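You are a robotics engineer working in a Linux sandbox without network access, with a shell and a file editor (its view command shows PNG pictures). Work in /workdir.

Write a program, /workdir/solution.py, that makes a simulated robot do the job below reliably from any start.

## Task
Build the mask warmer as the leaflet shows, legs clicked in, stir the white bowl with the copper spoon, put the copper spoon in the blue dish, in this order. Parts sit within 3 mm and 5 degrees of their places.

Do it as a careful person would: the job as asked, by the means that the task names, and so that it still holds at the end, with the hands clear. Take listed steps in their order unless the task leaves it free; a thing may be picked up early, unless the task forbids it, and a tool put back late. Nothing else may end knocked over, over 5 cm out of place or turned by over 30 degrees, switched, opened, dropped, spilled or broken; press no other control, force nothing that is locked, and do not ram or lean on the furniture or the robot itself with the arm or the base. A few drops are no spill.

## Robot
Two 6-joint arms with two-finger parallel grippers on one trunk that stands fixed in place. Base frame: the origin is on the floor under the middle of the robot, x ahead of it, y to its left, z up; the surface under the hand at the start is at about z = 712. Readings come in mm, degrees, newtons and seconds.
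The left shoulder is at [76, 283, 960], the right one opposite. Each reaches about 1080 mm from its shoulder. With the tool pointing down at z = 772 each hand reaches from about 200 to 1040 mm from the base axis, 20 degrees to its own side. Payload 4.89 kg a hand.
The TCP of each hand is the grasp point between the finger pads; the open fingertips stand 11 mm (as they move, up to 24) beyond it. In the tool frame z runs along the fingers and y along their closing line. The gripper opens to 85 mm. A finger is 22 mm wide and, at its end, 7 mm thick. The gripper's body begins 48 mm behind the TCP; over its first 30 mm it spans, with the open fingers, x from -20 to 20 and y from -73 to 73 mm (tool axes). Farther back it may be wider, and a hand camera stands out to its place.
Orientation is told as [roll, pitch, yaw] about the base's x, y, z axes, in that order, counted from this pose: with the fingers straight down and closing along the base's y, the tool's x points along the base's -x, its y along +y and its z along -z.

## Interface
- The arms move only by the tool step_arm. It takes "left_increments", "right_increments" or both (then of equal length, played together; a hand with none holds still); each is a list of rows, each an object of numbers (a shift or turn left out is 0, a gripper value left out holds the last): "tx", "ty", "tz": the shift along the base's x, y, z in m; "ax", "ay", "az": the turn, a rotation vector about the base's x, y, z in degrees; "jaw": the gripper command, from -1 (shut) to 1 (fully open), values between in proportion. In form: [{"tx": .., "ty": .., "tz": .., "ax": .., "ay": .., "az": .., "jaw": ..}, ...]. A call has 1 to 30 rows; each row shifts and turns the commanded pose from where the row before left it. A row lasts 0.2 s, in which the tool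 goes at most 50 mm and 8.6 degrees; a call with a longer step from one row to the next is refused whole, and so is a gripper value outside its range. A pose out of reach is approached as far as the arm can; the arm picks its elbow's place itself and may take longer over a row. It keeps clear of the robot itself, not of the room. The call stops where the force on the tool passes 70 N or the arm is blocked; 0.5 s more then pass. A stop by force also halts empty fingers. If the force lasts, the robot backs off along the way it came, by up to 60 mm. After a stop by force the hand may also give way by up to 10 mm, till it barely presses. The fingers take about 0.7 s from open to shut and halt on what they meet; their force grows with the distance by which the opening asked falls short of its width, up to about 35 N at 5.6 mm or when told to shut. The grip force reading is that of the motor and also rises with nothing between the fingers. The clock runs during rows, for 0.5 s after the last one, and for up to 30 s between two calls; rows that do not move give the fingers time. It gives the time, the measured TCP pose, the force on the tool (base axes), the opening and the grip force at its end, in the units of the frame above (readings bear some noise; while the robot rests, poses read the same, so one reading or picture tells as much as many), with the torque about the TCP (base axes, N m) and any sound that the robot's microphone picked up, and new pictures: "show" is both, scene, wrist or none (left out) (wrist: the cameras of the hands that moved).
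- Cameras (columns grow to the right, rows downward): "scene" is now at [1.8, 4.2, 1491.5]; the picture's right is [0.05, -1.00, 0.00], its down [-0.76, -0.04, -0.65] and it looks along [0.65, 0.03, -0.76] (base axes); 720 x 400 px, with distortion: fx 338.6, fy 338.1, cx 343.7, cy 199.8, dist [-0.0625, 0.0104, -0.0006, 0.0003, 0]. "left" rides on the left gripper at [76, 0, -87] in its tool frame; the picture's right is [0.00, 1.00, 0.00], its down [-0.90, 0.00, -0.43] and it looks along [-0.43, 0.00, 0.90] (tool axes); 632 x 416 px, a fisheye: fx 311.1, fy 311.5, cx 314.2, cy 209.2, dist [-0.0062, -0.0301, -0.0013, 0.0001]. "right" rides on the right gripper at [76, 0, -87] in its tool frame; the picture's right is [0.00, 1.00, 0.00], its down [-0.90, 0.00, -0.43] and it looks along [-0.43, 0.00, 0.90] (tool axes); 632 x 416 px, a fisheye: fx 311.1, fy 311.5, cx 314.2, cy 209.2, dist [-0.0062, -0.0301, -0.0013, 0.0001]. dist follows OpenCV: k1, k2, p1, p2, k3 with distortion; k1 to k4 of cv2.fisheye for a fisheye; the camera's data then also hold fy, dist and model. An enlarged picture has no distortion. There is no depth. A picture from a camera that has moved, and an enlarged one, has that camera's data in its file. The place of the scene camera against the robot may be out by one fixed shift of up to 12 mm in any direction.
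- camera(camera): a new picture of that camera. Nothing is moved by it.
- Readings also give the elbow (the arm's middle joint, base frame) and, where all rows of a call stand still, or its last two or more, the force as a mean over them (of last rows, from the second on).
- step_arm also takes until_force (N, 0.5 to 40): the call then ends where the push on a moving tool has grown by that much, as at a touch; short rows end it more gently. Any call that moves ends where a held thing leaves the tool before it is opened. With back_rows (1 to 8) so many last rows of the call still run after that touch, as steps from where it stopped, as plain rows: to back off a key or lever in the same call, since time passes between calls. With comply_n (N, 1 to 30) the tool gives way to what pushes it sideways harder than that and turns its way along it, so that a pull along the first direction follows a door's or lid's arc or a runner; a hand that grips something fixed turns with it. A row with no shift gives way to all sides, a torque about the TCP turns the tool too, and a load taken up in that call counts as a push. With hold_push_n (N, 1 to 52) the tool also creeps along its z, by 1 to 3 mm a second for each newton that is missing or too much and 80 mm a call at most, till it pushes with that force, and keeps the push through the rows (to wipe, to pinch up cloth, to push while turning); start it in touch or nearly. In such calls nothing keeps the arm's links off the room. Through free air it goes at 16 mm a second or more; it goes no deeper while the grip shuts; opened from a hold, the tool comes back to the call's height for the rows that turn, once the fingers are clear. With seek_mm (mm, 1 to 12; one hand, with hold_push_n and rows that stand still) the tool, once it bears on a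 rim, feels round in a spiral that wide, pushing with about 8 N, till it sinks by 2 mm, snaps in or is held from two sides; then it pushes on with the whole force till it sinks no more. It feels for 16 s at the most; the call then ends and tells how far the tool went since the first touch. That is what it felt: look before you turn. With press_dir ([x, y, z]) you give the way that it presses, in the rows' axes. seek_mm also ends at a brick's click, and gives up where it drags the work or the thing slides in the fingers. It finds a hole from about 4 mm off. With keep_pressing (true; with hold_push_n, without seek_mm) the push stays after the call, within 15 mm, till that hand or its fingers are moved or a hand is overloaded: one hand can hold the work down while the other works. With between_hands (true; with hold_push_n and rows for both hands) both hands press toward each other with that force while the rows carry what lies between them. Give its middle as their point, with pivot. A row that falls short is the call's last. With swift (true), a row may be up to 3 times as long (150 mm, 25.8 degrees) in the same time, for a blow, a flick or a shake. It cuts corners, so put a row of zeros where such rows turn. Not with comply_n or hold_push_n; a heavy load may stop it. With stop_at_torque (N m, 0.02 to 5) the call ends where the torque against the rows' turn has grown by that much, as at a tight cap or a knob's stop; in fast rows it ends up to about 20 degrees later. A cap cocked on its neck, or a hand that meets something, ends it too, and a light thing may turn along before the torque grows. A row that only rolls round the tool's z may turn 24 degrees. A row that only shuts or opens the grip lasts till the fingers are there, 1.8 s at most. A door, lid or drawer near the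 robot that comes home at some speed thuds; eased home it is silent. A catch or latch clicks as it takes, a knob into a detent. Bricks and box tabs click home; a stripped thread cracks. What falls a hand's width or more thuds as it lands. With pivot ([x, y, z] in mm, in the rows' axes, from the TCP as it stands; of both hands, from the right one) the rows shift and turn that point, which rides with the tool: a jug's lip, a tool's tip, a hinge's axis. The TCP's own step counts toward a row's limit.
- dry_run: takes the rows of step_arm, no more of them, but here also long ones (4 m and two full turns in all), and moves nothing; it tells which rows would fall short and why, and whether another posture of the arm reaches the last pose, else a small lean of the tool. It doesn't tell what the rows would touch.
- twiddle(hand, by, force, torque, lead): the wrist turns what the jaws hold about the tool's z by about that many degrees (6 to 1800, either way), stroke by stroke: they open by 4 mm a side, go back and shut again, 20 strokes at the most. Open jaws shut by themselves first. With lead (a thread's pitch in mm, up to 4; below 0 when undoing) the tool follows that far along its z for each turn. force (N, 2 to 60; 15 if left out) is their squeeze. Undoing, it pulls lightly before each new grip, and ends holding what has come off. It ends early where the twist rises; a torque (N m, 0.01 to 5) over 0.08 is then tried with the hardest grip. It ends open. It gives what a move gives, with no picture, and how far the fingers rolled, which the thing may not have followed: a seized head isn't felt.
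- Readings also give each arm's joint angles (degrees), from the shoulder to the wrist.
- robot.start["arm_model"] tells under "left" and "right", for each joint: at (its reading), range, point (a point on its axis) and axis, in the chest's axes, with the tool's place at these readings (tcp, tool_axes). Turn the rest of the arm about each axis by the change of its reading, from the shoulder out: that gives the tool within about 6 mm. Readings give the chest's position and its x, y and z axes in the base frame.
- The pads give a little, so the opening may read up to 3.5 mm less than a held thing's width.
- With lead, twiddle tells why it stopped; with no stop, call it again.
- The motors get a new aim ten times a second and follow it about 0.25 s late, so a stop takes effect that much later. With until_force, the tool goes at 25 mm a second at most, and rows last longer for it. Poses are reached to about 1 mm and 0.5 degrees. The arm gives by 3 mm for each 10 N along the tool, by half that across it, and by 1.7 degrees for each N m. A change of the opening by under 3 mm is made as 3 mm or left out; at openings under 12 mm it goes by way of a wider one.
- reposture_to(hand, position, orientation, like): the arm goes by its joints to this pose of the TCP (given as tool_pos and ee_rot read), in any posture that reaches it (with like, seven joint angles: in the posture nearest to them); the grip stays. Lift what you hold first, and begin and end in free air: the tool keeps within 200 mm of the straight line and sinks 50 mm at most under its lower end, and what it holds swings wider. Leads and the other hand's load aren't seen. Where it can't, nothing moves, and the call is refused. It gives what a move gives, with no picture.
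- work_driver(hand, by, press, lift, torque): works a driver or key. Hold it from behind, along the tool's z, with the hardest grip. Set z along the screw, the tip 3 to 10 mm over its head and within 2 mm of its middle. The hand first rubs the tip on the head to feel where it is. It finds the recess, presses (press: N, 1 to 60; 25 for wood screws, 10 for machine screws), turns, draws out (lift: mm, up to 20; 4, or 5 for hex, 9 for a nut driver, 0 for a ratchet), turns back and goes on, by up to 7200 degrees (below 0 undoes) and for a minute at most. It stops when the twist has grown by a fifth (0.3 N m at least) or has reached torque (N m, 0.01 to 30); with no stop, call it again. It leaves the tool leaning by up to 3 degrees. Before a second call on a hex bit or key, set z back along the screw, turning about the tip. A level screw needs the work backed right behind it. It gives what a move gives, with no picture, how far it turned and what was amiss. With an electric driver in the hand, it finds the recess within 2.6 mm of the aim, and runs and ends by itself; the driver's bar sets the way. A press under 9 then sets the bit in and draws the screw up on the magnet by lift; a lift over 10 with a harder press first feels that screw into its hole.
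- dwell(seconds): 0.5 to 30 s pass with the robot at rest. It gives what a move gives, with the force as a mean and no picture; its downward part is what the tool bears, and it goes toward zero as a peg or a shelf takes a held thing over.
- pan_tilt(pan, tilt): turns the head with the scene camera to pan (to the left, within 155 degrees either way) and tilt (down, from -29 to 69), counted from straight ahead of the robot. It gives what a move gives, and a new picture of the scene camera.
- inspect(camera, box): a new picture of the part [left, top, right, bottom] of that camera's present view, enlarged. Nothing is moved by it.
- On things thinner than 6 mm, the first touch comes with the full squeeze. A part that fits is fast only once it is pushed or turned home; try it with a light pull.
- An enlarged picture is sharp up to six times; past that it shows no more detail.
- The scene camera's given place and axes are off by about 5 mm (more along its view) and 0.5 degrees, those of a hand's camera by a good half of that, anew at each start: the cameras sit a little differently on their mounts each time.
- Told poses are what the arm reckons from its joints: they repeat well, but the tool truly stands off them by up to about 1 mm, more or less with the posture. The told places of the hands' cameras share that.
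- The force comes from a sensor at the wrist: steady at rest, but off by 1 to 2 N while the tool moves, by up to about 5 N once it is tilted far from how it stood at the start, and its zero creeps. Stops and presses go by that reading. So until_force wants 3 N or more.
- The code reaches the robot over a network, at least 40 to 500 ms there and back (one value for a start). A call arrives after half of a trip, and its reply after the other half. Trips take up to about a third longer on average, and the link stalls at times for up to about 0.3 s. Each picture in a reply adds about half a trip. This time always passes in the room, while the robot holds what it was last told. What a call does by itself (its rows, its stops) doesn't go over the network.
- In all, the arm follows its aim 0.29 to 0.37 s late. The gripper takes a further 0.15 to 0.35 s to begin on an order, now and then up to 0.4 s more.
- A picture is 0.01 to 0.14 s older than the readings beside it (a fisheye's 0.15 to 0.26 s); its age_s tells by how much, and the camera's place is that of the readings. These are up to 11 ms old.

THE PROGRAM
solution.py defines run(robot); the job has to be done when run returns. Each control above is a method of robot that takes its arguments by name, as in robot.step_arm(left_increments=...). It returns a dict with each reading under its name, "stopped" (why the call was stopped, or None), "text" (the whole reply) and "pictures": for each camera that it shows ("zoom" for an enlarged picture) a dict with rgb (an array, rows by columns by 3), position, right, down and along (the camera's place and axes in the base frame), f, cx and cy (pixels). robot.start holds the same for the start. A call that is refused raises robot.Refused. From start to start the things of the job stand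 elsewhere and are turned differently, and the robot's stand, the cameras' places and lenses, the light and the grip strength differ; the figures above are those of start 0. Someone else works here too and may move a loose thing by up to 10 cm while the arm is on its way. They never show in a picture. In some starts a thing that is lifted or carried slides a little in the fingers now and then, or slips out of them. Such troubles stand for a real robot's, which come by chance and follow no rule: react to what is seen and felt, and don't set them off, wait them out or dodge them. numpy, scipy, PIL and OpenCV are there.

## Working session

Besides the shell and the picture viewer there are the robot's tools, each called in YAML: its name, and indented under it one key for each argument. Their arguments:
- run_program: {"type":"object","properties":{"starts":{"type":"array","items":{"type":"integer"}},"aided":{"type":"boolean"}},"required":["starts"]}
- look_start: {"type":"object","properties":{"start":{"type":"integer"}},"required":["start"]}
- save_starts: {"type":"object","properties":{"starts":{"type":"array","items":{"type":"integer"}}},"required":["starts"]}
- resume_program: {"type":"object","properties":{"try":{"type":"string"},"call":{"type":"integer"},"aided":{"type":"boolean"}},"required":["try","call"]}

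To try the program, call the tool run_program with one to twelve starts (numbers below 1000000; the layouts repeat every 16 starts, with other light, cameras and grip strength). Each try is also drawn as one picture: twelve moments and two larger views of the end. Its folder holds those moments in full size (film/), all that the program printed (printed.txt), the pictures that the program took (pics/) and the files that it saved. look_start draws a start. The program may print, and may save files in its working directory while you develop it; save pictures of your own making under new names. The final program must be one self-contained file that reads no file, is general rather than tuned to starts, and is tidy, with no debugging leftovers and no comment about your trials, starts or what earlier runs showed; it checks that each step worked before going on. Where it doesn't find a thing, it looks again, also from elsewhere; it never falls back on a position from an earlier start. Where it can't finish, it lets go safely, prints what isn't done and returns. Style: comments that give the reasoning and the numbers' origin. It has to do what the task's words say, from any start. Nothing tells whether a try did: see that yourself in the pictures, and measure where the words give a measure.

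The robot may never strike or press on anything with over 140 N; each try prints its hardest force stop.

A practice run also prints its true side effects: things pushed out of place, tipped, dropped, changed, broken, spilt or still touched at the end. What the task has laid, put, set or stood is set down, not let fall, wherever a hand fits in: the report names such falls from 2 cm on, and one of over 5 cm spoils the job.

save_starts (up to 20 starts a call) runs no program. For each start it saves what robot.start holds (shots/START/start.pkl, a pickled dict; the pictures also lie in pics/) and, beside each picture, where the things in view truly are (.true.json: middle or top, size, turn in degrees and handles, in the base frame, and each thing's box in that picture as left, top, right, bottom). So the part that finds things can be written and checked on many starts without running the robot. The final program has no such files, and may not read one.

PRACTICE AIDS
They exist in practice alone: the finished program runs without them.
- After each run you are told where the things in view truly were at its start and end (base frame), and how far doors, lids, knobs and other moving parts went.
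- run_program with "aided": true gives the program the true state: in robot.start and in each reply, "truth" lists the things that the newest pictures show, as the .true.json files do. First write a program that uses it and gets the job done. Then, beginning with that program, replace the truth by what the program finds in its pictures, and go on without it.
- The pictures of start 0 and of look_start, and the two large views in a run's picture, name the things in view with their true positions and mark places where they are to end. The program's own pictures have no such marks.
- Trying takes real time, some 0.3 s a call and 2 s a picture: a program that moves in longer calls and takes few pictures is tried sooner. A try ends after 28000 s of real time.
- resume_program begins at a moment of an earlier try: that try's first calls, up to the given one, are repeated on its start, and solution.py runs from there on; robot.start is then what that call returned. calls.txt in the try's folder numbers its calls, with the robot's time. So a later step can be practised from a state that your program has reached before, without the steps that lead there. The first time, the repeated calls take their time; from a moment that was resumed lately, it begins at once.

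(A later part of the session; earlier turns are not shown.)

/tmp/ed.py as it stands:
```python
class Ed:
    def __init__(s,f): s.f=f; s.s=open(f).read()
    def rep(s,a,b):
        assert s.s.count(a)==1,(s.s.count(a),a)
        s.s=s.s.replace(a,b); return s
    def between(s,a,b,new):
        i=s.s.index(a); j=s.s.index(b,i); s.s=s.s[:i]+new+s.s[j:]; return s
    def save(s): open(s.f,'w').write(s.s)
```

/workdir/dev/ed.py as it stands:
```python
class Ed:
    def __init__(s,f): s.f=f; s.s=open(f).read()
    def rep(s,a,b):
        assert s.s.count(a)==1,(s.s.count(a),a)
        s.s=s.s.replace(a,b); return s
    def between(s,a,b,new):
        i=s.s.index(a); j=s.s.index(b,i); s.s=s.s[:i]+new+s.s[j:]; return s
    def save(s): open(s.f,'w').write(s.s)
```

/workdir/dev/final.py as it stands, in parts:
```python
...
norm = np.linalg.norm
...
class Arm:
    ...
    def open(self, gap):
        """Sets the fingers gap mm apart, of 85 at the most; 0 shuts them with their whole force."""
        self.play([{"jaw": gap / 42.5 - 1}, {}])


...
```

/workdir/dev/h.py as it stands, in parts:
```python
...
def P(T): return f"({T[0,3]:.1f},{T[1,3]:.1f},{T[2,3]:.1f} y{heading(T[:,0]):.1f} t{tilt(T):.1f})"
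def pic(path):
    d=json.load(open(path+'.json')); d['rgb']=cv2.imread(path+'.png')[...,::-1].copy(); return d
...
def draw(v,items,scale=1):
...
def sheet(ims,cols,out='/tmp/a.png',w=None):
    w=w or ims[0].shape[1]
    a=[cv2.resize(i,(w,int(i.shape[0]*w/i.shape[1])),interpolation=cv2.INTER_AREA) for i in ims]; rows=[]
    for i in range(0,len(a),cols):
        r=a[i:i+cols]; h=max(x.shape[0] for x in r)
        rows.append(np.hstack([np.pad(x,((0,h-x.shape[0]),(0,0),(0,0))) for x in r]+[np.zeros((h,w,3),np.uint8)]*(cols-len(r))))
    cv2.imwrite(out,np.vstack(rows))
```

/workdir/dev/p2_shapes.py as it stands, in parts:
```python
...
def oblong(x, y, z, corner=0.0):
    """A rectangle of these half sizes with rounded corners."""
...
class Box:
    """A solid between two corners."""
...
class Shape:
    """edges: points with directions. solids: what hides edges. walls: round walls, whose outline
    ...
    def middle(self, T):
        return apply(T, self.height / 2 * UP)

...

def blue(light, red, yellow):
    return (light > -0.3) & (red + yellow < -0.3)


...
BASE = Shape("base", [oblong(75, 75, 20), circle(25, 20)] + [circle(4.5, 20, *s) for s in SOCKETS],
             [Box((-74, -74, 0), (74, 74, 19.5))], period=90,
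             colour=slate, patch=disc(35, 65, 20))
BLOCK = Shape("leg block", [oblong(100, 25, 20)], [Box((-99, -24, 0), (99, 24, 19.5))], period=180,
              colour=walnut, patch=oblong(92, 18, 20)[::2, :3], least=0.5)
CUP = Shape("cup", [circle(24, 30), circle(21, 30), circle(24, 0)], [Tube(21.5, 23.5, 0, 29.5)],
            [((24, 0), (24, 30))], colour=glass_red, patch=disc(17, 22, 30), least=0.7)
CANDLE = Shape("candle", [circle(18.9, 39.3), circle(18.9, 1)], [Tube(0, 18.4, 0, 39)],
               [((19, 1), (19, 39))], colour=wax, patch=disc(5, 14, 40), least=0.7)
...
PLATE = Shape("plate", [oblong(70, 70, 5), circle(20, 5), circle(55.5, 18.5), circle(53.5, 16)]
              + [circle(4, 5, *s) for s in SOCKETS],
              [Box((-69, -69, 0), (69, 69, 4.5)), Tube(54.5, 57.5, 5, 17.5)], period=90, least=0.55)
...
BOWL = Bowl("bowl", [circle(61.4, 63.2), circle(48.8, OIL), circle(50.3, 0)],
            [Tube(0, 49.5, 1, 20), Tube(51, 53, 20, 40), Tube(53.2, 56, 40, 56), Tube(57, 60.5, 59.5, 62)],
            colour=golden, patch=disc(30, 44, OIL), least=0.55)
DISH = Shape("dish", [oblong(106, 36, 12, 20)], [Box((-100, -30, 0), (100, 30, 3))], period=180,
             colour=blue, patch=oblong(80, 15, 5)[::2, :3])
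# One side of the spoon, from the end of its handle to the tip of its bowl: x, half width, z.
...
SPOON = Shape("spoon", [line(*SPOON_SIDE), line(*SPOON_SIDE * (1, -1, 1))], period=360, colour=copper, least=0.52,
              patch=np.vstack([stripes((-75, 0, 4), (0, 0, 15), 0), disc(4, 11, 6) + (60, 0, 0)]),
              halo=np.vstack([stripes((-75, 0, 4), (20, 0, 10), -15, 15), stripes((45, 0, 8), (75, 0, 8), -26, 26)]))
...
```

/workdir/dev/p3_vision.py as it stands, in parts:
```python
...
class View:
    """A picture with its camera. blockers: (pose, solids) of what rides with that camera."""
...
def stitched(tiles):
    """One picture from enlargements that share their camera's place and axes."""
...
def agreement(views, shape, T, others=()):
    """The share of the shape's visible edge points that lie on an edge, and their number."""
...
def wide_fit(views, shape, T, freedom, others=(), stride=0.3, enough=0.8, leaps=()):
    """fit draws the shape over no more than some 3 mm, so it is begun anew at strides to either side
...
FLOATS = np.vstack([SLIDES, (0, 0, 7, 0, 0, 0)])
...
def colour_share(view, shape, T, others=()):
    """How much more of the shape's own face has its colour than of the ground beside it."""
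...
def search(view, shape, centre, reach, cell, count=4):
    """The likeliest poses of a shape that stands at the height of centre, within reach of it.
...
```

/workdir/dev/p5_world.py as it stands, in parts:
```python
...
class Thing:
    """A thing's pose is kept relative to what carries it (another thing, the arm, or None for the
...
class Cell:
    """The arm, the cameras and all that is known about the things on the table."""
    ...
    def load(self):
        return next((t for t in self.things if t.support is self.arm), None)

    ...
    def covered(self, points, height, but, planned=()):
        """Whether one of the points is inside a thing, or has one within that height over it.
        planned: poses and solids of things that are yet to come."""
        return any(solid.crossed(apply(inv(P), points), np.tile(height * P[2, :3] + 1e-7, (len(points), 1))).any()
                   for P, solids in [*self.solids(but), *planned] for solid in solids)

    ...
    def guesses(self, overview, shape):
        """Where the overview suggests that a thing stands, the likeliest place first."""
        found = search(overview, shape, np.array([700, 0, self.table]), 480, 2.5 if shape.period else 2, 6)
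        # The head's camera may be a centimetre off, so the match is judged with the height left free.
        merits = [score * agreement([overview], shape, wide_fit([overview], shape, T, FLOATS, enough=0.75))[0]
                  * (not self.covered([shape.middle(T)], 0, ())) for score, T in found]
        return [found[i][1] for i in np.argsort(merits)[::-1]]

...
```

```bash
cd /workdir/dev; sed -n 1,290p p6_job.py
```

```text
# ------------------------------------------------------------------ grips

def pinch(point, yaw, lean, width, depth=0.0):
    """The hand with the middle of its pads, depth behind the fingertips, over a point. It is raised
    with the lean, so that the lowest corner of the open fingertips, which is about 11 and 16 mm from
    their middle, is at that point's height."""
    R = tool(yaw, lean)
    tip = np.add(point, abs(R[2, :2]) @ (11, 16) * UP) + depth * (R[:, 2] - R[2, 2] * UP)
    return pose(tip - fingertip(width) * R[:, 2], R)


class Hold:
    """How a part is taken that lies in the pose rest: the opening that shows it is held, the opening
    to come and go with, and the hand's poses, each with a cost. The spare ones only do for moving
    it elsewhere. With feel, the fingertips go down till they touch."""

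    def __init__(self, width, gap, grips, spare=(), feel=False, rest=pose()):
        self.width, self.gap, self.feel, self.rest = width, gap, feel, rest
        self.grips, self.spare = ([(cost, inv(rest) @ grip) for cost, grip in some] for some in (grips, spare))


YAWS = range(0, 360, 15)


def round_hold(width, height):
    """Across an upright cylinder, with the fingertips at this height and 12 mm to spare on each side."""
    return Hold(width, width + 24, [((lean / 12) ** 2, pinch((0, 0, height), yaw, (0, lean), width, 8))
                                    for yaw in YAWS for lean in (0, -10, 10, -20, 20, -30)])


def wall_pinch(radius, z, yaw, lean, depth=0.0):
    """Astride a round wall, on the side of the hand's y that the radius's sign gives."""
    return pinch(turn(yaw * UP) @ (0, radius, z), yaw, lean, 5, depth)


def spoon_hold(rest):
    """By the edges of its handle, where that is wide enough not to roll over. Fingers that point
    toward the spoon's bowl leave less to turn for stirring, and the camera is best on that side,
    where it sees the tip. Close beside the warmer the hand has to lean far to clear the plate."""
    grips = [(cost + (side / 7) ** 2 + ((24 - lean) / 6) ** 2, pinch((-50, 0, 0), yaw, (side, way * lean), 12, 6))
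             for cost, yaw, way in ((0, 180, 1), (3, 0, -1)) for side in (-5, 0, 5) for lean in range(0, 37, 6)]
    spare = [((x + 50) / 4 + side ** 2 / 9 + (lean / 20) ** 2, pinch((x, 0, 0), yaw, (side, lean), 12, 6))
             for x in (-50, -30) for yaw in (0, 180) for side in (-5, 0, 5) for lean in range(-30, 61, 10)]
    return Hold(12, 23, grips, spare, feel=True, rest=rest)


HOLDS = {
    # The fingertips end 3 mm over the base once the cup is in its recess, which is 13 mm deep.
    CUP: round_hold(48, 16),
    # Likewise over the cup's rim, which is 26 mm over its floor.
    CANDLE: round_hold(38, 28.5),
    # Low enough for the whole pad to lie on the leg.
    LEG: round_hold(14, 42),
    # By its ring, away from the corners, where the pins come through. The ring is only 13 mm high,
    # so the fingertips stand on the plate and help to keep it level. It has 16 facets, and the corner
    # between two should lie on the deep side of a leaning pad: that makes the 6 degrees.
    PLATE: Hold(5, 20, [((lean / 10) ** 2, wall_pinch(55.7 * side, 5, yaw + 6 * side * np.sign(lean), (0, lean), 6))
                        for yaw in np.arange(0, 360, 22.5) if yaw % 90 != 45
                        for side in (-1, 1) for lean in range(-21, 22, 7)], feel=True),
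    # By its wall, 24 mm deep. The wall and the lip flare by 13 degrees; with the fingers at that
    # slant the bowl hangs level.
    BOWL: Hold(7, 30, [((lean / 8) ** 2, wall_pinch(53.5 * side, 37.5, yaw, (-13 * side, lean)))
                       for yaw in YAWS for side in (-1, 1) for lean in (0, -10, 10)]),
    SPOON: spoon_hold(pose()),
}
HOLDS_WHEN_FALLEN = {
    # From over its top end, half way to level, so that the hand leans as much again to stand it up.
    LEG: Hold(14, 28, [(x * x / 50 + ((abs(lean) - 45) / 10) ** 2, pinch((6 + x, 0, 0), yaw, (0, lean), 14, 10))
                       for x in (-10, 0, 10) for yaw, lean in ((0, 55), (0, 45), (0, 35), (180, -35))],
              [(x * x / 50 + (side / 7) ** 2 + (lean / 20) ** 2, pinch((x, 0, 0), yaw, (side, lean), 14, 10))
               for x in (-20, 0, 20) for yaw in (0, 180) for side in (-10, 0, 10) for lean in range(-30, 46, 15)],
              feel=True, rest=ON_ITS_SIDE),
    SPOON: spoon_hold(FACE_DOWN),
}


def strain(T):
    """What a pose of the hand costs. With the last joint near 0 the camera is on the robot's
    side, away from the leaflet. Reach is best kept to spare, also for coming down from above."""
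    _, span, roll = posture(raised(T, 90))
    return (roll / 70) ** 2 + (max(0, span - 765) / 15) ** 2 if span < 807 and within_reach(T, 10) else np.inf


class Seat:
    """Where a part belongs: the poses that it may have on another thing (None for the table), into
    which it sinks by depth. Within slack of the bottom it may be let go."""

    def __init__(self, support, poses, depth=0, slack=3):
        self.support, self.poses, self.depth, self.slack = support, poses, depth, slack

    def place(self, local):
        return self.support.pose @ local if self.support else local


def turns(x, y, z, step=15):
    """Level poses at one place, all the way round."""
    return [flat(x, y, z, yaw) for yaw in range(0, 360, step)]


# ------------------------------------------------------------------ the job

# Empty fingers shut to nothing; the thinnest thing that they can hold is the spoon's handle, 2 mm.
EMPTY = 1.0
# Enough for a slip, a search and a move aside to befall one step.
TRIES = 7


class Job(Cell):
    """The steps of the job, and the taking, putting and stirring that they are made of."""

    def __init__(self, robot):
        super().__init__(robot)
        # Of the thing in hand: its Hold, the pose and support it came from, and the troubles since.
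        self.hold, self.origin, self.mishaps = None, None, 0

    # -------------------------------------------------------------- taking

    def plans(self, thing, start, grips, seat, planned=()):
        """The ways to bring a thing from start to a seat, the easiest first: the cost, one of the
        grips, and the thing's pose on the seat."""
        gap = self.hold.gap

        @functools.cache
        def free(index):
            return thing is self.load or self.clear(start @ grips[index][1], gap, [thing, thing.support], planned)

        costs = [cost + (0 if thing is self.load else strain(start @ grip)) for cost, grip in grips]
        ways = [(cost + strain(seat.place(local) @ grips[index][1]), index, local)
                for index, cost in enumerate(costs) if cost < np.inf for local in seat.poses]
        for cost, index, local in sorted(ways, key=lambda way: way[0]):
            grip = grips[index][1]
            if cost < np.inf and free(index) and self.clear(seat.place(local) @ grip, gap, [thing, seat.support]):
                yield cost, grip, local

    def vacancies(self, thing):
        """Poses in which a thing could lie as it does now, between the places where things have been
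        found to stand and at least 20 mm from all others; those with the most room first."""
        ground = Delaunay(np.vstack(self.ground))
        others = KDTree(np.vstack([t.points[:, :2] for t in self.things if t is not thing]))
        rooms = []
        for x, y in itertools.product(*map(np.arange, ground.min_bound, ground.max_bound, (30, 30))):
            for T in turns(x, y, self.table, 30):
                points = apply(T @ self.hold.rest, thing.shape.points[::4])
                if ground.find_simplex(points[:, :2]).min() >= 0:
                    rooms.append((others.query(points[:, :2])[0].min(), T @ self.hold.rest))
        return (T for room, T in sorted(rooms, key=lambda room: -room[0])
                if room > 20 and not self.covered([thing.shape.middle(T)], 200, [thing]))

    def make_room(self, thing, seat, planned=()):
        """Moves a thing that can't be seated from how it lies to where it can, if there is a way."""
        places = [(cost, T) for T in itertools.islice(self.vacancies(thing), 80)
                  for cost, _, _ in itertools.islice(self.plans(thing, T, self.hold.grips, seat, planned), 1)]
        aside = Seat(None, [T for _, T in sorted(places, key=lambda place: place[0])[:25]])
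        for _, grip, place in self.plans(thing, thing.pose, self.hold.grips + self.hold.spare, aside):
            self.pick(thing, grip)
            return self.lay_down(place, None)

    def size_up(self, thing):
        """Finds a thing and chooses the hold for the way it lies."""
        self.locate(thing)
        self.hold = (HOLDS if tilt(thing.pose) < 50 else HOLDS_WHEN_FALLEN).get(thing.shape, HOLDS[thing.shape])

    def take(self, thing, seat):
        """Finds a thing and picks it up with a grip that will do for its seat."""
        if thing.doubtful and thing.shape not in BROAD:
            self.locate(seat.support)
        for _ in range(2):
            self.size_up(thing)
            for _, grip, _ in self.plans(thing, thing.pose, self.hold.grips, seat):
                return self.pick(thing, grip)
            self.make_room(thing, seat)
        raise Trouble(f"there is no room to take the {thing.shape.name}")

    def make_way(self, spoon, base, rest):
        """A spoon that lies where the finished warmer would keep the hand from it is moved beforehand."""
        if self.load:
            self.lay_down(*self.origin)
        warmer = [(base.pose, WARMER)]
        self.size_up(spoon)
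        if not any(self.plans(spoon, spoon.pose, self.hold.grips, rest, warmer)):
            for thing in self.things:
                if thing is not spoon and not thing.support:
                    self.locate(thing)
            self.make_room(spoon, rest, warmer)

    def pick(self, thing, grip):
        """Takes a thing. It may be moved at any time, so it is measured again from just above, and once
        more before the fingers shut. The forces that end the way down lie over the sensor's 2 N of error."""
        arm, hold = self.arm, self.hold
        arm.open(hold.gap)
        lift = thing.top + 15 - apply(thing.pose @ grip, hand_points(hold.gap))[:, 2].min()
        self.travel(raised(thing.pose @ grip, lift))
        if not self.confirm(thing):
            raise Trouble(f"the {thing.shape.name} is no longer there")
        # From here on the fingers may disturb it, so after a trouble it is sought whichever way it lies.
        support, thing.doubtful = thing.support, True
        thing.put(thing.pose, None)
        goal = thing.pose @ grip
        arm.move(raised(goal, lift))
        if not arm.creep(raised(goal, 4 if hold.feel else 0), 4, 7) and hold.feel:
            arm.creep(raised(goal, -4), 1.5, 3.5)
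        if not -5 < arm.pose[2, 3] - goal[2, 3] < 3:
            raise Trouble(f"the fingers did not get down around the {thing.shape.name}")
        # Seen end on, the spoon's place along its length is unsure by some 4 mm.
        if not self.confirm(thing) or apart(thing.pose @ grip, arm.pose) > (7 if thing.shape is SPOON else 3):
            raise Trouble(f"the {thing.shape.name} is not between the fingers")
        arm.open(0)
        if not self.gripping():
            arm.open(hold.gap)
            raise Trouble(f"the fingers did not shut on the {thing.shape.name}")
        self.origin, self.mishaps = (thing.pose, support), 0
        thing.put(thing.pose, arm)
        # Shutting has drawn it to the middle between the pads.
        thing.local[1, 3] = inv(grip)[1, 3]
        self.lift(30)

    def lift(self, height):
        """A load that slips on the way up may be left hanging by its rim, and would fall on the way.
        So one that has slid by half the depth of the shallowest grip goes straight back down."""
        self.arm.move(raised(self.arm.pose, height), 6)
        try:
            if self.check_load() > 5:
                raise Trouble(f"the {self.load.shape.name} has slid down in the fingers")
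        except Trouble:
            if self.arm.gap > EMPTY:
                self.arm.creep(raised(self.arm.pose, -height), 3, 4)
            self.let_go(*self.origin)
            raise

    def gripping(self):
        """The pads give, so the opening may read up to 3.5 mm short."""
        return -3.5 < self.arm.gap - self.hold.width < 4

    def check_load(self):
        """Measures how the load sits in the fingers, and tells how far it has slid between the pads."""
        thing, hand = self.load, self.arm.pose
        if not self.gripping():
            raise Trouble(f"the {thing.shape.name} has slipped out or turned over")
        pads = apply(hand, (0, 0, fingertip(self.arm.gap) - 8))
        x, y, z = hand[:3, :3].T
        # It mostly slides downward, or swings about the line between the pads.
        sag = 3 if thing.shape in BROAD else 0.8
        freedom = [(*(size * axis), 0, 0, 0) for size, axis in ((0.6, x), (0.5, y), (2, UP))]
        freedom += [about(thing.pose, pads, axis) for axis in (sag * x, 3 * y, 0.4 * sag * z)]
        if thing.shape is SPOON:
            # From so close its highlights run like its edges, and would lead a needless search astray.
            options = dict(stricter=-0.1, enough=0.5)
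        else:
            # The fingers' edges lend support to a pose that it has left, so it is sought all down the pads.
            options = dict(stricter=0.1, enough=1, leaps=[(0, 0, -drop, 0, 0, 0) for drop in range(8, 33, 4)])
        view = self.look(thing.middle, thing.shape.size + 12)
        T = self.recognise([view], thing, thing.pose, freedom, stride=1, **options)
        if T is None:
            raise Trouble(f"the {thing.shape.name} is not in the fingers as it was taken")
        slide = norm(apply(T @ inv(thing.pose), pads) - pads)
        print('   in hand', thing.shape.name, (T[:3,3]-thing.pose[:3,3]).round(1), turn_vector(T@inv(thing.pose))@hand[:3,:3], 'w', self.arm.gap, 'slide', round(slide,1)) #DBG
        thing.put(T, self.arm)
        return slide

    # -------------------------------------------------------------- putting

    def seating(self, seat):
        """The way round in which the load is easiest to seat."""
        for _, _, local in self.plans(self.load, self.load.pose, [(0, inv(self.load.local))], seat):
            return local
        raise Trouble(f"there is no room to put the {self.load.shape.name}")

    def bring(self, seat, local):
        """Carries the load over a pose on its seat, 15 mm above all that stands there, and measures
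        both from there. It is brought again if it has turned by more degrees than the seat has slack."""
        for _ in range(4):
            place = seat.place(local)
            top = max(t.top for t in self.things if t is not self.load and apart(t.pose, place) < 80)
            lift = top + 15 - apply(place, self.load.shape.points)[:, 2].min()
            self.travel(raised(place @ inv(self.load.local), lift))
            if not self.confirm(seat.support):
                self.locate(seat.support)
                continue
            self.check_load()
            if norm(turn_vector(self.load.pose @ inv(seat.place(local)))) < seat.slack:
                return
        raise Trouble(f"the {self.load.shape.name} could not be brought over its place")

    def line_up(self, place, above):
        """Brings the load exactly over a place. The arm's aim goes in steps of a millimetre and
        half a degree, so what the first move leaves is made up in whole millimetres."""
        arm = self.arm
        arm.move(raised(place @ inv(self.load.local), above), 12)
```

```bash
cd /workdir/dev; sed -n 291,560p p6_job.py; cat dbg.py build.sh sum.sh lg.sh
```

```text
        miss = np.round(0.9 * (place - self.load.pose)[:2, 3])
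        if miss.any():
            arm.move(pose((*miss, 0)) @ arm.pose)

    def click_in(self, place):
        """Pushes a leg home. A light push first sinks a foot that is in its hole, which is 11 mm
        deep. Only one that stays high gets the spiral, which from inside would drag the base about.
        A push fit takes 30 N at the most; the last push allows for the friction of a leg that leans."""
        arm = self.arm
        clicked = arm.push(12)
        if not clicked and self.load.pose[2, 3] - place[2, 3] > 6:
            arm.ease_off()
            clicked = arm.push(30, seek_mm=4)
        for force in (30, 42):
            if not clicked and self.load.pose[2, 3] - place[2, 3] < 6:
                clicked = arm.push(force)
        arm.ease_off()
        if not clicked:
            raise Trouble("the leg did not click")

    def let_go(self, T, support):
        """Opens the fingers, notes that the load is now at T, and draws the fingers up from it."""
        thing = self.load
        self.arm.open(self.hold.gap)
        thing.put(T, support)
        self.arm.move(raised(self.arm.pose, 45), 20)

    def lay_down(self, T, support):
        """Sets the load down by feel."""
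        goal = T @ inv(self.load.local)
        self.travel(raised(goal, 40))
        self.arm.creep(raised(goal, -15), 2, 4)
        self.let_go(T, support)

    def set_down(self, seat):
        """Lowers the load into its seat till it touches, and lets go only once it is all the way in."""
        arm, thing = self.arm, self.load
        local = self.seating(seat)
        self.bring(seat, local)
        place = seat.place(local)
        self.line_up(place, seat.depth + 5)
        arm.creep(raised(arm.pose, place[2, 3] - thing.pose[2, 3] - 3), 2, 4)

        def high():
            return thing.pose[2, 3] - place[2, 3] > seat.slack

        if thing.shape is LEG:
            self.click_in(place)
        elif high():
            # It may only have slid down in the fingers.
            self.check_load()
            if high():
                arm.push(8, seek_mm=4)
                arm.ease_off()
            if high():
                raise Trouble(f"the {thing.shape.name} did not go into its place")
        self.let_go(place, seat.support)

    def check_seated(self, thing, support):
        """The parts of the warmer have to sit within 3 mm and 5 degrees. A plate that lies low and level
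        is on its pins, even if they were reckoned a little off. The spoon has 12 mm of room in its dish,
        and may come to rest rolled over to one side of its round bowl."""
        shape, place = thing.shape, thing.pose
        self.arm.open(85)
        view = self.visit(thing.middle, shape.radius + 40, 230)
        if shape is SPOON:
            freedom, stride = [*SLIDES, about(place, place[:3, 3], 8 * place[:3, 0])], 0.5
        else:
            freedom, stride = np.diag([2, 2, 1, 2, 2, 2 if shape.period else 0]), 1
        T = self.recognise([view], thing, place, freedom, stride=stride, enough=1)
        if shape is BOWL:
            # It has nearly 3 mm of play. Measured in one picture, it and the plate share the camera's error.
            self.confirm(support, view)
        room, lean = {SPOON: (12, 45), PLATE: (5, 4)}.get(shape, (3, 4))
        if T is None or max(apart(T, support.pose), abs(T - place)[2, 3]) > room or tilt(inv(place) @ T) > lean:
            thing.put(place, None)
            raise Trouble(f"the {shape.name} does not sit in its place")
        thing.put(pose((*T[:2, 3], place[2, 3]), place[:3, :3]), support)
        thing.doubtful = False

    def put(self, thing, seat):
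        """Brings a thing to its seat from wherever it is, which may be the hand."""
        if not self.load:
            self.take(thing, seat)
        self.set_down(seat)
        # A leg's click has told that it is home.
        if thing.shape is not LEG:
            self.check_seated(thing, seat.support)

    # -------------------------------------------------------------- stirring

    def over_oil(self, bowl, roll):
        """Measures the bowl, with the camera looking down past the spoon."""
        for _ in range(3):
            self.travel(self.viewpoint(bowl.middle, 280, roll))
            if self.confirm(bowl):
                return
            self.locate(bowl)
        raise Trouble("the bowl was not seen from above")

    def specks(self, bowl):
        """The share of the oil's middle that is taken up by pale drops that are not mixed in.
        A drop is 0.8 bluer, in logarithms, than the oil around it and under 21 mm wide."""
        middle = apply(bowl.pose, (0, 0, OIL))
        view = self.look(middle, 70)
        pickle.dump(dict(picture=view.picture,camera=view.camera,hand=self.arm.pose,gap=self.arm.gap,bowl=bowl.pose,spoon=self.load.pose),open(f'oil{self.robot._c}.pkl','wb')) #DBG
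        ticks = np.arange(-40.0, 41)
        grid = np.stack([*np.meshgrid(ticks, ticks), np.zeros((81, 81))], -1)
        pale = sample(view.logs, view.project(middle + grid)) @ np.float32([-1, 0, 1])
        drops = cv2.morphologyEx(pale, cv2.MORPH_TOPHAT, cv2.getStructuringElement(cv2.MORPH_ELLIPSE, (21, 21)))
        return np.mean(drops[norm(grid, axis=2) < 28] > 0.25)

    def go_round(self, spoon, bowl, widest):
        """Dips the spoon, stirs in circles of up to this radius, and lifts it out."""
        # Nearly upright, all of the spoon goes round the bowl's middle. Its tip is 4 mm over the
        # bowl's floor, which is 6.5 mm thick, so that it doesn't drag and turn in the fingers.
        upright = pose((3, 0, 10.5), turn((0, 82, 0))) @ pose(-apply(self.hold.rest, SPOON_SIDE[-1])) @ self.hold.rest
        middle = bowl.pose @ self.seating(Seat(bowl, [T @ upright for T in turns(0, 0, 0)])) @ inv(spoon.local)
        self.travel(raised(middle, 75))
        if self.arm.creep(middle, 4, 4):
            raise Trouble("the spoon did not get down into the bowl")
        # The oil mixes only where the spoon passes several times, so the 20 rounds widen from the middle.
        for done in np.arange(1, 241).reshape(10, 24) / 12:
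            radii = np.interp(done, (0, 0.5, 11, 19.5, 20), (0, 10, widest, widest, 0))
            if self.gripping():
                self.arm.follow([pose(turn(360 * n * UP) @ (r, 0, 0)) @ middle for r, n in zip(radii, done)])
        self.arm.move(raised(middle, 75), 12)

    def mixed(self, bowl):
        """Unstirred, drops cover a quarter of the oil; under a tenth of that is taken for none.
        A lamp's reflection looks like a drop, but not from every side."""
        for roll in (0, 50):
            self.over_oil(bowl, roll)
            print('   specks after', round(self.specks(bowl), 3), 'w', self.arm.gap, bowl.local[:2,3].round(1)) #DBG
            if self.specks(bowl) < 0.02:
                return True
        return False

    def stir(self, spoon, bowl, ring, rest):
        """Stirs till the oil looks even. The spoon is taken so that it can also be laid on its rest."""
        def centred():
            """Within the ring's play, and a millimetre for the error of a far picture."""
            return bowl.support is ring.support and norm(bowl.local[:2, 3]) < 3.7

        if self.load is not spoon:
            if not centred():
                self.put(bowl, ring)
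            self.locate(rest.support)
            self.take(spoon, rest)
        self.over_oil(bowl, 0)
        print('   specks before', round(self.specks(bowl), 3), bowl.local[:2,3].round(1)) #DBG
        # The bowl is 50 mm in radius and the spoon 33 mm wide, which leaves 33 mm to go round in.
        for widest in (25, 29):
            self.check_load()
            self.go_round(spoon, bowl, widest)
            if self.mixed(bowl) and centred():
                return
            if not centred():
                break
        # The spoon may not sit in the fingers as it is reckoned to, so it is taken anew.
        self.lay_down(*self.origin)
        raise Trouble("the oil is not mixed yet" if centred() else "the bowl has shifted in its ring")

    # -------------------------------------------------------------- the steps

    def survey(self):
        """Takes both arms out of the head's view, and notes roughly where the parts are."""
        self.idle_arm.move(pose(PARK["right"], tool(-30)))
        overview = self.overview()
        self.things = []
        for shape in (BASE, BLOCK, DISH, BOWL, PLATE, CUP, CANDLE, SPOON):
            self.things.append(Thing(shape, self.guesses(overview, shape)[0]))
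        block = self.things[1]
        self.things += [Thing(LEG, block.pose @ flat(*slot, 9), block) for slot in SLOTS]

    def measure(self, base):
        """The base is large, flat and sharp-edged, so it serves to measure the table and the camera."""
        self.locate(base)
        self.feel_table(base)
        self.calibrate(base)

    def recover(self):
        """Gets the hand back into free air after a trouble. A grip that has failed twice is given up."""
        self.arm.ease_off()
        if self.load:
            self.arm.open(0)
        if self.load and self.arm.gap < EMPTY:
            self.load.put(flat(*self.load.middle[:2], self.table), None)
        self.arm.move(raised(self.arm.pose, np.clip(self.safe_height(self.arm.pose) - self.arm.pose[2, 3], 0, 100)), 10)
        self.mishaps += 1
        if self.load and self.mishaps >= 2:
            self.lay_down(*self.origin)

    def attempt(self, task, step):
        """Tries a step till it works, and tells whether it did. A refused call or a picture that upsets
        the arithmetic is met like any other trouble, so that the hand is never just left where it is."""
        for tries in range(TRIES):
            try:
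                if tries:
                    self.recover()
                step()
                return True
            except Exception as trouble:
                if not isinstance(trouble, Trouble): print('TROUBLE CRASH', traceback.format_exc()[-900:]) #DBG
                print(f"Trouble ({task}): {trouble}")
        return False

    def put_leg(self, legs, base, socket):
        """Fills a socket: with a leg that has fallen, if there is one, or else with the nearest."""
        if not any(leg.support is base and norm(leg.local[:2, 3] - socket) < 20 for leg in legs):
            leg = self.load or min((leg for leg in legs if leg.support is not base),
                                   key=lambda leg: (leg.support is not None, norm(leg.pose[:3, 3] - SHOULDER)))
            self.put(leg, Seat(base, turns(*socket, 9.5), 11))

    def steps(self):
        """The job, in its order. The seats follow from the parts' sizes: the base's recess ends 7 mm over
        its underside, and the legs' shoulders at 86; the floors of the cup, the plate and the dish are
        4, 5 and 3.5 mm thick."""
        base, _, dish, bowl, plate, cup, candle, spoon, *legs = self.things
        ring = Seat(plate, turns(0, 0, 5), 14, slack=6)
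        rest = Seat(dish, [T @ face for T in turns(0, 0, 3.5, 180) for face in (pose(), FACE_DOWN)], 12, slack=8)
        # The far legs go in first, so that the hand need not reach over the others.
        sockets = sorted(SOCKETS, key=lambda s: -norm(apply(base.pose, (*s, 0)) - SHOULDER))
        return [("measure the base", lambda: self.measure(base)),
                ("set the cup in the base", lambda: self.put(cup, Seat(base, turns(0, 0, 7), 13))),
                ("set the candle in the cup", lambda: self.put(candle, Seat(cup, turns(0, 0, 4), 26))),
                ("keep the spoon within reach", lambda: self.make_way(spoon, base, rest)),
                *((f"click in leg {n}", functools.partial(self.put_leg, legs, base, socket))
                  for n, socket in enumerate(sockets, 1)),
                ("lay the plate on the legs", lambda: self.put(plate, Seat(base, turns(0, 0, 86, 90), 12))),
                ("set the bowl in the ring", lambda: self.put(bowl, ring)),
                ("stir the bowl", lambda: self.stir(spoon, bowl, ring, rest)),
                ("lay the spoon in the dish", lambda: self.put(spoon, rest)),
                ("check that the warmer still stands", lambda: self.check_seated(bowl, plate))]

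    def withdraw(self):
        """Sets down what is still in the hand where it came from, and takes the hand away."""
        if self.load:
            self.lay_down(*self.origin)
        self.travel(pose(PARK["left"], tool(0)))


def run(robot):
    job = Job(robot)
    if not job.attempt("survey the table", job.survey):
        print("Not done: the whole job.")
        return
    steps = job.steps()
    while steps and job.attempt(*steps[0]):
        steps.pop(0)
    job.attempt("take the hand away", job.withdraw)
    print("Not done: " + "; ".join(task for task, _ in steps) + "." if steps else "The job is done.")


# ===== development only
import time, os, pickle, traceback
_J=[None]; _n=[0]; _log=[]
def _t(): return f"[{_J[0].robot._t:.0f}s c{_J[0].robot._c}]"
def _p(T): return f"({T[0,3]:.1f},{T[1,3]:.1f},{T[2,3]:.1f} y{heading(T[:,0]):.1f} t{tilt(T):.1f})"
def _draw(v,sh,T,others):
    im=np.uint8(v.picture['rgb'])[...,::-1].copy()
    m=edge_matches(v,sh,T,1.0,others)
    if len(m[0]):
        px=v.project(apply(T,m[0])); ok=m[3]&(abs(((px-m[1])*m[2]).sum(1))<max(1.2,.5/v.pixel(T[:3,3])))
        for p,k in zip(px,ok): cv2.circle(im,tuple(np.int32(p*4)),4,(0,255,0) if k else (255,0,255),-1,cv2.LINE_AA,2)
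    return im
_rec=Cell.recognise
def _recognise(self,views,thing,T,freedom,*a,**k):
    import sys
    who=sys._getframe(1).f_code.co_name; view=views[-1]
    r=_rec(self,views,thing,T,freedom,*a,**k); others=self.solids(but=[thing])
    F=r if r is not None else fit(views,thing.shape,T,freedom,others)
    sh,c=agreement(views,thing.shape,F,others); _n[0]+=1
    print(_t(),f"#{_n[0]} {who} {thing.shape.name} {'ok' if r is not None else 'NO'} {_p(F)} d={(F[:3,3]-T[:3,3]).round(1)} r={turn_vector(F@inv(T)).round(1)} ag={sh:.2f}/{c} col={colour_share(view,thing.shape,F,others):.2f}")
    cv2.imwrite(f"ov{_n[0]:03d}.jpg",_draw(view,thing.shape,F,others))
    if len(views)>1: cv2.imwrite(f"ov{_n[0]:03d}far.jpg",_draw(views[0],thing.shape,F,others))
    pickle.dump(dict(picture=dict(view.picture,rgb=cv2.imencode('.jpg',np.uint8(view.picture['rgb']),[1,97])[1]),camera=view.camera,hand=self.arm.pose,gap=self.arm.gap,name=thing.shape.name,T=T,F=F,freedom=np.array(freedom,float),things=[(t.shape.name,t.pose) for t in self.things if t is not thing]),open(f"rec{_n[0]:03d}.pkl",'wb'))
    return r
Cell.recognise=_recognise
_init=Trouble.__init__
def _tinit(self,*a): _init(self,*a); print(_t(),'TROUBLE',str(a[0])[:330])
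Trouble.__init__=_tinit
def _wrap(cls,name,after):
    f=getattr(cls,name)
    def g(self,*a,**k):
        r=f(self,*a,**k); print(_t(),name,after(self,r,*a)); return r
    setattr(cls,name,g)
_wrap(Cell,'calibrate',lambda s,r,*a:(s.mount_error.round(2),_p(a[0].pose)))
_wrap(Cell,'feel_table',lambda s,r,*a:round(s.table,2))
def _before(cls,name,say):
    f=getattr(cls,name)
    def g(self,*a,**k):
        print(_t(),name,say(self,*a)); return f(self,*a,**k)
    setattr(cls,name,g)
_before(Job,'pick',lambda s,th,g:(th.shape.name,_p(th.pose),np.round(posture(th.pose@g)),(s.hold.rest@g)[:3,2:].T.round(2).tolist(),'camx',round((s.hold.rest@g)[0,0],1)))
_before(Job,'bring',lambda s,se,lo:np.round(posture(se.place(lo)@inv(s.load.local))))
_before(Job,'lay_down',lambda s,T,su:_p(T))
_before(Job,'make_room',lambda s,th,*a:th.shape.name)
_wrap(Job,'survey',lambda s,r:[(t.shape.name,t.pose[:2,3].round().tolist()) for t in s.things[:8]])
_wrap(Cell,'seek',lambda s,r,th:(th.shape.name,_p(th.pose)))
_wrap(Job,'line_up',lambda s,r,pl,*a:(s.load.pose[:3,3]-pl[:3,3]).round(2))
_wrap(Arm,'creep',lambda s,r,g,*a:(r,(s.pose[:3,3]-g[:3,3]).round(1),s.reply['left_ft_force'],_p(_J[0].load.pose) if _J[0].load else ''))
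_wrap(Arm,'ease_off',lambda s,r:(s.reply['left_tool_pos'],s.reply['left_ft_force']))
class _Robot:
    def __init__(s,r): s._r=r; s._t=0; s._c=0; s.start=r.start; s.Refused=r.Refused
    def __getattr__(s,n):
        f=getattr(s._r,n)
        def g(**k):
            r=f(**k); s._c+=1; s._t=r.get('time_s',s._t)
            if n=='step_arm':
                ex=[l[:260] for l in r['text'].split('\n') if not l.startswith(('left','right','time_s','chest','head pan','truth')) and 'the force on the tool changed' not in l and l.strip()]
                rows=k.get('left_increments',[{}])
                if ex or 'hold_push_n' in k or rows[0].get('jaw')==-1: print(_t(),'   ',r['left_tool_pos'],'w',r['left_grip_width'],'g',r['left_grip_force'],'F',r['left_ft_force'],ex)
            return r
        return g
_jinit=Job.__init__
def _ji(self,robot): _J[0]=self; _jinit(self,robot)
Job.__init__=_ji
_run=run
def run(robot):
    import sys,io,contextlib
    np.set_printoptions(suppress=True,precision=1,linewidth=200)
    t0=time.process_time(); out=io.StringIO()
    with contextlib.redirect_stdout(out):
        try: _run(_Robot(robot))
        except Exception: print(traceback.format_exc()[-900:])
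    open('log.txt','w').write(out.getvalue())
    L=out.getvalue().strip().split('\n')
    print('cpu',round(time.process_time()-t0),[l.replace('TROUBLE ','')[:75] for l in L if 'TROUBLE' in l][:7],'|',L[-1][:100])
#!/bin/sh
cd /workdir/dev
cat p1_geom.py p2_shapes.py p3_vision.py p4_arm.py p5_world.py p6_job.py > all.py
grep -v '#DBG' all.py > final.py
if [ "$1" = final ]; then cp final.py ../solution.py; else cat all.py dbg.py $1 > ../solution.py; fi
python -c "import time;t=time.time();exec(open('/workdir/solution.py').read());print('ok',round(time.time()-t,1))"
#!/bin/sh
# sum.sh run : specks and seeks per start
for d in /workdir/runs/$1_start*; do echo ${d##*start} $(grep -h specks $d/log.txt | sed 's/specks//') seeks $(grep -c "since the first touch" $d/log.txt) $(grep -c thud $d/log.txt)thud; done
#!/bin/sh
# lg.sh run start from_call to_call
awk -v a=$3 -v b=$4 '{ if (match($0,/^\[[0-9]+s c[0-9]+\]/)) { s=substr($0,RSTART,RLENGTH); sub(/.* c/,"",s); sub(/\]/,"",s); c=s+0 } if (c>=a && c<=b) print }' /workdir/runs/$1_start$2/log.txt | grep -v "^  File\|~~~\|^    [a-z]\|ease_off" | sed 's/array//g; s/  */ /g' | cut -c1-${5:-190}
```

```bash
cd /workdir/dev; cat h.py; python - <<'E'
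from ed import Ed
Ed('p2_shapes.py').rep('''def blue(light, red, yellow):
    return (light > -0.3) & (red + yellow < -0.3)''','''def blue(light, red, yellow):
    return red + yellow < -0.3''').rep('''DISH = Shape("dish", [oblong(106, 36, 12, 20)], [Box((-100, -30, 0), (100, 30, 3))], period=180,
             colour=blue, patch=oblong(80, 15, 5)[::2, :3])''','''DISH = Shape("dish", [oblong(107.5, 37, 13, 22)], [Box((-100, -30, 0), (100, 30, 3))], period=180,
             colour=blue, patch=oblong(102, 31, 12, 18)[::2, :3], halo=oblong(113, 43, 12, 26)[::2, :3])''').save()
E
./build.sh; ls /workdir/runs | tail -30; ls /workdir/runs/054_start89/pics | head -12; python -c "
import json; d=json.load(open('layouts.json')); print(type(d)); print(str(d)[:1200])"
```

```text
import pickle,glob,json,time,sys
for f in ('p1_geom','p2_shapes','p3_vision','p4_arm','p5_world','p6_job'): exec(open(f'/workdir/dev/{f}.py').read())
np.set_printoptions(suppress=True,linewidth=200,precision=2)
SH={s.name:s for s in (BASE,CUP,CANDLE,BLOCK,PLATE,BOWL,SPOON,DISH,LEG)}
def P(T): return f"({T[0,3]:.1f},{T[1,3]:.1f},{T[2,3]:.1f} y{heading(T[:,0]):.1f} t{tilt(T):.1f})"
def pic(path):
    d=json.load(open(path+'.json')); d['rgb']=cv2.imread(path+'.png')[...,::-1].copy(); return d
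def rec(run,n):
    """view, shape, T, freedom, others, hand, gap of a recognise call"""
    d=pickle.load(open(glob.glob(f'/workdir/runs/{run}*/rec{n:03d}.pkl')[0],'rb'))
    d['picture']['rgb']=cv2.imdecode(d['picture']['rgb'],1)
    v=View(d['picture'],[(d['hand'],hand_solids(d['gap']))]); v.camera=d['camera']
    d['view']=v; d['shape']=SH[d['name']]; d['others']=[(T,SH[n].solids) for n,T in d['things']]
    return d
def draw(v,items,scale=1):
    im=cv2.resize(np.uint8(v.picture['rgb'])[...,::-1],None,fx=scale,fy=scale,interpolation=cv2.INTER_CUBIC).copy()
    for sh,T,*o in items:
        o=o[0] if o else ()
        m=edge_matches(v,sh,T,1.0,o)
        if not len(m[0]): continue
        px=v.project(apply(T,m[0])); ok=m[3]&(abs(((px-m[1])*m[2]).sum(1))<max(1.2,.5/v.pixel(T[:3,3])))
        for p,k in zip(px,ok): cv2.circle(im,tuple(np.int32(((p+.5)*scale-.5)*4)),4,(0,255,0) if k else (255,0,255),-1,cv2.LINE_AA,2)
    return im
def sheet(ims,cols,out='/tmp/a.png',w=None):
    w=w or ims[0].shape[1]
    a=[cv2.resize(i,(w,int(i.shape[0]*w/i.shape[1])),interpolation=cv2.INTER_AREA) for i in ims]; rows=[]
    for i in range(0,len(a),cols):
        r=a[i:i+cols]; h=max(x.shape[0] for x in r)
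        rows.append(np.hstack([np.pad(x,((0,h-x.shape[0]),(0,0),(0,0))) for x in r]+[np.zeros((h,w,3),np.uint8)]*(cols-len(r))))
    cv2.imwrite(out,np.vstack(rows))
ok 0.5
052_start72
052_start73
052_start74
052_start75
052_start76
052_start77
053_start70
053_start78
053_start79
053_start80
053_start81
053_start82
053_start83
053_start84
053_start85
053_start86
053_start87
053_start88
054_start100
054_start89
054_start90
054_start91
054_start92
054_start93
054_start94
054_start95
054_start96
054_start97
054_start98
054_start99
000_left.json
000_left.png
000_right.json
000_right.png
000_scene.json
000_scene.png
004_zoom.json
004_zoom.png
005_zoom.json
005_zoom.png
006_zoom.json
006_zoom.png
<class 'list'>
[{'base': [768.0, -4.0, -135.0], 'cup': [580.0, -33.0, 127.0], 'candle': [462.0, -5.0, 83.0], 'plate': [963.0, 151.0, 45.0], 'bowl': [645.0, -150.0, -42.0], 'spoon': [648.0, 102.0, 61.0], 'dish': [537.0, -240.0, -39.0], 'leaflet': [995.0, -173.0, -120.0], 'block': [831.0, 291.0, -159.0]}, {'base': [803.0, 31.0, -135.0], 'cup': [525.0, 36.0, 102.0], 'candle': [658.0, 188.0, -63.0], 'plate': [999.0, 140.0, 133.0], 'bowl': [614.0, -35.0, -48.0], 'spoon': [737.0, 166.0, 45.0], 'dish': [555.0, -188.0, -41.0], 'leaflet': [961.0, -188.0, -140.0], 'block': [865.0, 348.5, -137.0]}, {'base': [662, -110, -135], 'cup': [446.0, -98.0, 139.0], 'candle': [384.0, -167.0, -36.0], 'plate': [898.0, 80.0, 164.0], 'bowl': [536.0, -250.0, -60.0], 'spoon': [533.0, 0.0, 87.0], 'dish': [372, -305, -40], 'leaflet': [766.0, -386.0, -142.0], 'block': [709.25, 128.0, -151.0]}, {'base': [803, -40, -135], 'cup': [593.0, -43.0, 33.0], 'candle': [599.0, 66.0, -105.0], 'plate': [967.0, 117.0, 62.0], 'bowl': [664.0, -142.0, 40.0], 'spoon': [715.0, 69.0, 37.0], 'dish': [539.0, -254.0, -34.0], 'leaflet': None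, 'block': [838.0, 240.0, -136.0]}, {'base': [733.0, 31.0, -135.0], 'cup': [501.0, -40.0, -76.0], 'candle': [46
```

```bash
cd /workdir/dev; cat > sv.py <<'E'
import sys
exec(open('/workdir/dev/h.py').read())
from multiprocessing import Pool
L=json.load(open('layouts.json'))
def one(d):
    s=int(d.split('start')[-1]); lay=L[s%16]
    fs=sorted(glob.glob(d+'/pics/*_zoom.json'))[:4]
    ov=View(stitched([pic(f[:-5]) for f in fs]))
    c=Cell.__new__(Cell); c.things=[]; c.table=712.
    out=[]
    for shape in (BASE, BLOCK, DISH, BOWL, PLATE, CUP, CANDLE, SPOON):
        g=c.guesses(ov,shape); c.things.append(Thing(shape,g[0]))
        t=lay['block' if shape is BLOCK else shape.name]
        if t is None: continue
        e=[norm(T[:2,3]-t[:2]) for T in g]
        if e[0]>25: out.append((shape.name,np.round(e[:4]).tolist()))
    return s,out
if __name__=='__main__':
    ds=sorted(sum([glob.glob(f'/workdir/runs/{r}_start*') for r in sys.argv[1:]],[]))
    with Pool(2) as p:
        for s,o in p.imap(one,ds): print(s,o,flush=True)
E
export OMP_NUM_THREADS=1; time python sv.py 052 053 054
```

```text
66 []
67 [('leg block', [29.0, 346.0, 29.0, 75.0])]
68 []
69 []
70 []
71 []
72 []
73 []
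74 []
75 [('leg block', [27.0, 72.0, 359.0, 333.0])]
76 []
77 []
70 []
78 []
79 []
80 [('leg block', [29.0, 75.0, 14.0, 623.0]), ('plate', [30.0, 441.0, 472.0, 425.0])]
81 [('leg block', [827.0, 48.0, 799.0, 21.0]), ('plate', [29.0, 426.0, 485.0, 605.0]), ('spoon', [26.0, 311.0, 619.0, 276.0])]
82 []
83 []
84 []
85 []
86 [('base', [26.0, 150.0, 44.0, 66.0]), ('leg block', [33.0, 409.0, 299.0, 29.0]), ('plate', [30.0, 484.0, 462.0, 384.0]), ('spoon', [28.0, 95.0, 619.0, 494.0])]
87 []
88 []
100 []
89 []
90 []
91 []
92 []
93 []
94 []
95 []
96 []
97 []
98 []
99 []
real	4m59.422s
user	9m45.382s
sys	0m0.860s
```

```bash
cd /workdir/dev; grep -h "survey\|TROUBLE\|seek" /workdir/runs/053_start81/log.txt | cut -c1-300; cat > /tmp/q.py <<'E'
exec(open('/workdir/dev/h.py').read())
d='/workdir/runs/053_start81'
fs=sorted(glob.glob(d+'/pics/*_zoom.json'))[:4]
ov=View(stitched([pic(f[:-5]) for f in fs]))
c=Cell.__new__(Cell); c.things=[]; c.table=712.
shape=BLOCK
found = search(ov, shape, np.array([700, 0, 712.]), 480, 2.5, 6)
items=[]
for score,T in found:
    F=wide_fit([ov], shape, T, FLOATS, enough=0.75)
    print(round(score,3),P(T),P(F),agreement([ov],shape,F),colour_share(ov,shape,F))
    items.append((shape,F))
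sheet([draw(ov,items)],1,w=1400)
E
python /tmp/q.py
```

```text
[10s c6] survey [('base', [780.0, 30.0]), ('leg block', [820.0, 332.0]), ('dish', [538.0, -185.0]), ('bowl', [594.0, -36.0]), ('plate', [970.0, 138.0]), ('cup', [508.0, 32.0]), ('candle', [636.0, 182.0]), ('spoon', [712.0, 158.0])]
0.621 (820.0,332.5,712.0 y44.6 t0.0) (820.0,333.2,713.1 y43.5 t0.0) (np.float64(0.5178571428571429), 168) 1.0
0.478 (902.5,-477.5,712.0 y44.6 t0.0) (904.6,-475.2,711.0 y45.7 t0.0) (np.float64(0.8095238095238095), 168) 0.6164383561643836
0.437 (850.0,362.5,712.0 y41.8 t0.0) (850.8,355.6,712.0 y44.2 t0.0) (np.float64(0.4166666666666667), 168) 0.8904109589041096
0.367 (882.5,390.0,712.0 y39.0 t0.0) (884.8,393.0,711.3 y34.2 t0.0) (np.float64(0.35714285714285715), 168) 0.6575342465753424
0.32 (932.5,-447.5,712.0 y44.6 t0.0) (933.4,-446.5,710.6 y45.7 t0.0) (np.float64(0.6845238095238095), 168) 0.4383561643835616
0.313 (787.5,302.5,712.0 y44.6 t0.0) (791.9,297.3,709.8 y44.0 t0.0) (np.float64(0.44642857142857145), 168) 0.726027397260274
```

View /tmp/a.png

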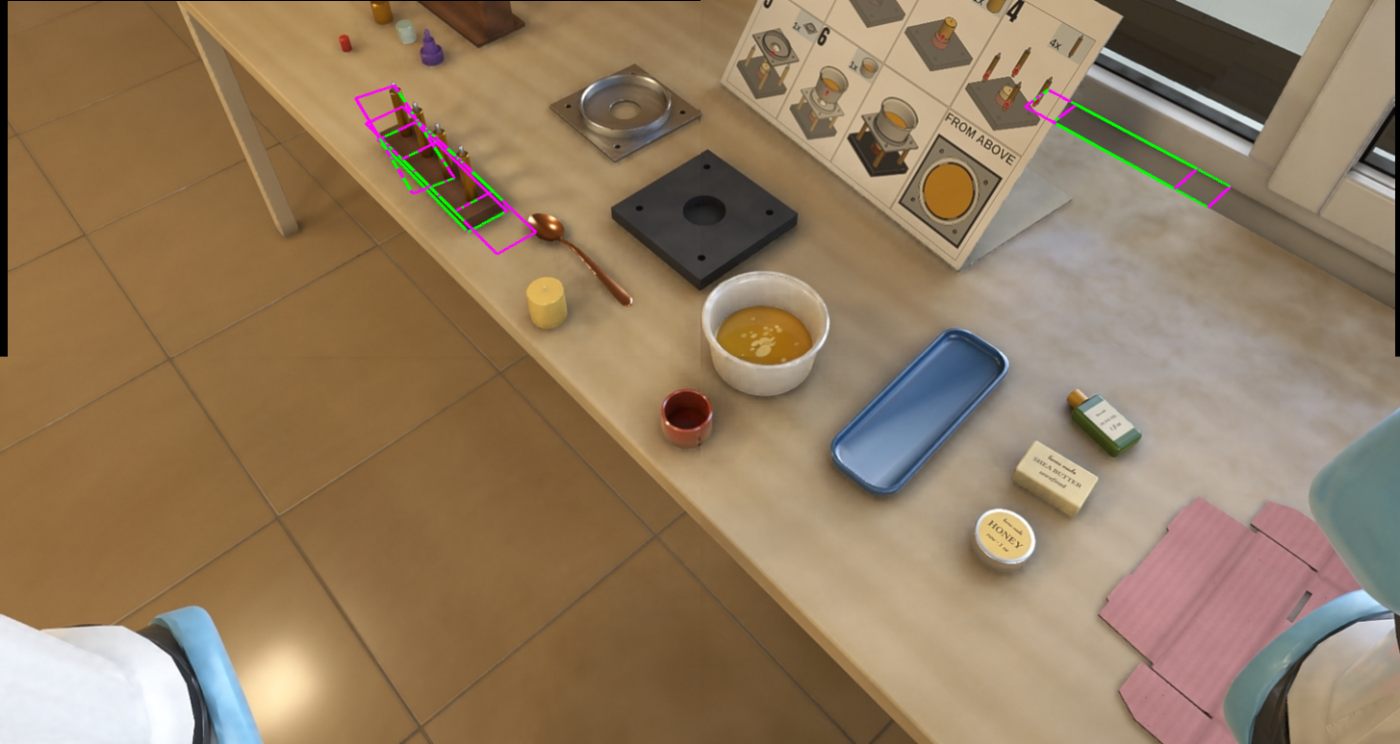

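```bash
cd /workdir/dev; cat > sv2.py <<'E'
import sys
exec(open('/workdir/dev/h.py').read())
from multiprocessing import Pool
L=json.load(open('layouts.json'))
def one(d):
    s=int(d.split('start')[-1]); lay=L[s%16]
    fs=sorted(glob.glob(d+'/pics/*_zoom.json'))[:4]
    if len(fs)<4: return s,{}
    ov=View(stitched([pic(f[:-5]) for f in fs]))
    c=Cell.__new__(Cell); c.things=[]; c.table=712.
    out={}
    for shape in (BASE, BLOCK, DISH, BOWL, PLATE, CUP, CANDLE, SPOON):
        t=lay['block' if shape is BLOCK else shape.name]
        found = search(ov, shape, np.array([700, 0, 712.]), 480, 2.5 if shape.period else 2, 6)
        r=[]
        for score,T in found:
            F=wide_fit([ov], shape, T, FLOATS, enough=0.75)
            r.append((norm(T[:2,3]-t[:2]),score,agreement([ov],shape,F)[0],colour_share(ov,shape,F),c.covered([shape.middle(T)],0,()),T[0,3],T[1,3]))
        out[shape.name]=np.array(r,float)
        c.things.append(Thing(shape,found[int(np.argmin(out[shape.name][:,0]))][1]))
    return s,out
if __name__=='__main__':
    ds={int(d.split('start')[-1]):d for d in sorted(sum([glob.glob(f'/workdir/runs/{r}_start*') for r in sys.argv[1:]],[])) if glob.glob(d+'/pics/007_zoom.json') and glob.glob(d+'/pics/004_zoom.json')}
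    print(len(ds),sorted(ds))
    with Pool(2) as p: R=dict(p.map(one,list(ds.values())))
    pickle.dump(R,open('sv2.pkl','wb'))
E
export OMP_NUM_THREADS=1; time python sv2.py '04?' '05?'
```

```text
43 [37, 44, 45, 50, 55, 57, 58, 60, 61, 62, 63, 64, 65, 66, 67, 69, 70, 71, 72, 73, 74, 75, 76, 77, 79, 80, 81, 82, 83, 85, 86, 87, 89, 90, 91, 93, 94, 95, 96, 97, 98, 99, 100]
real	6m27.360s
user	11m26.019s
sys	0m0.979s
```

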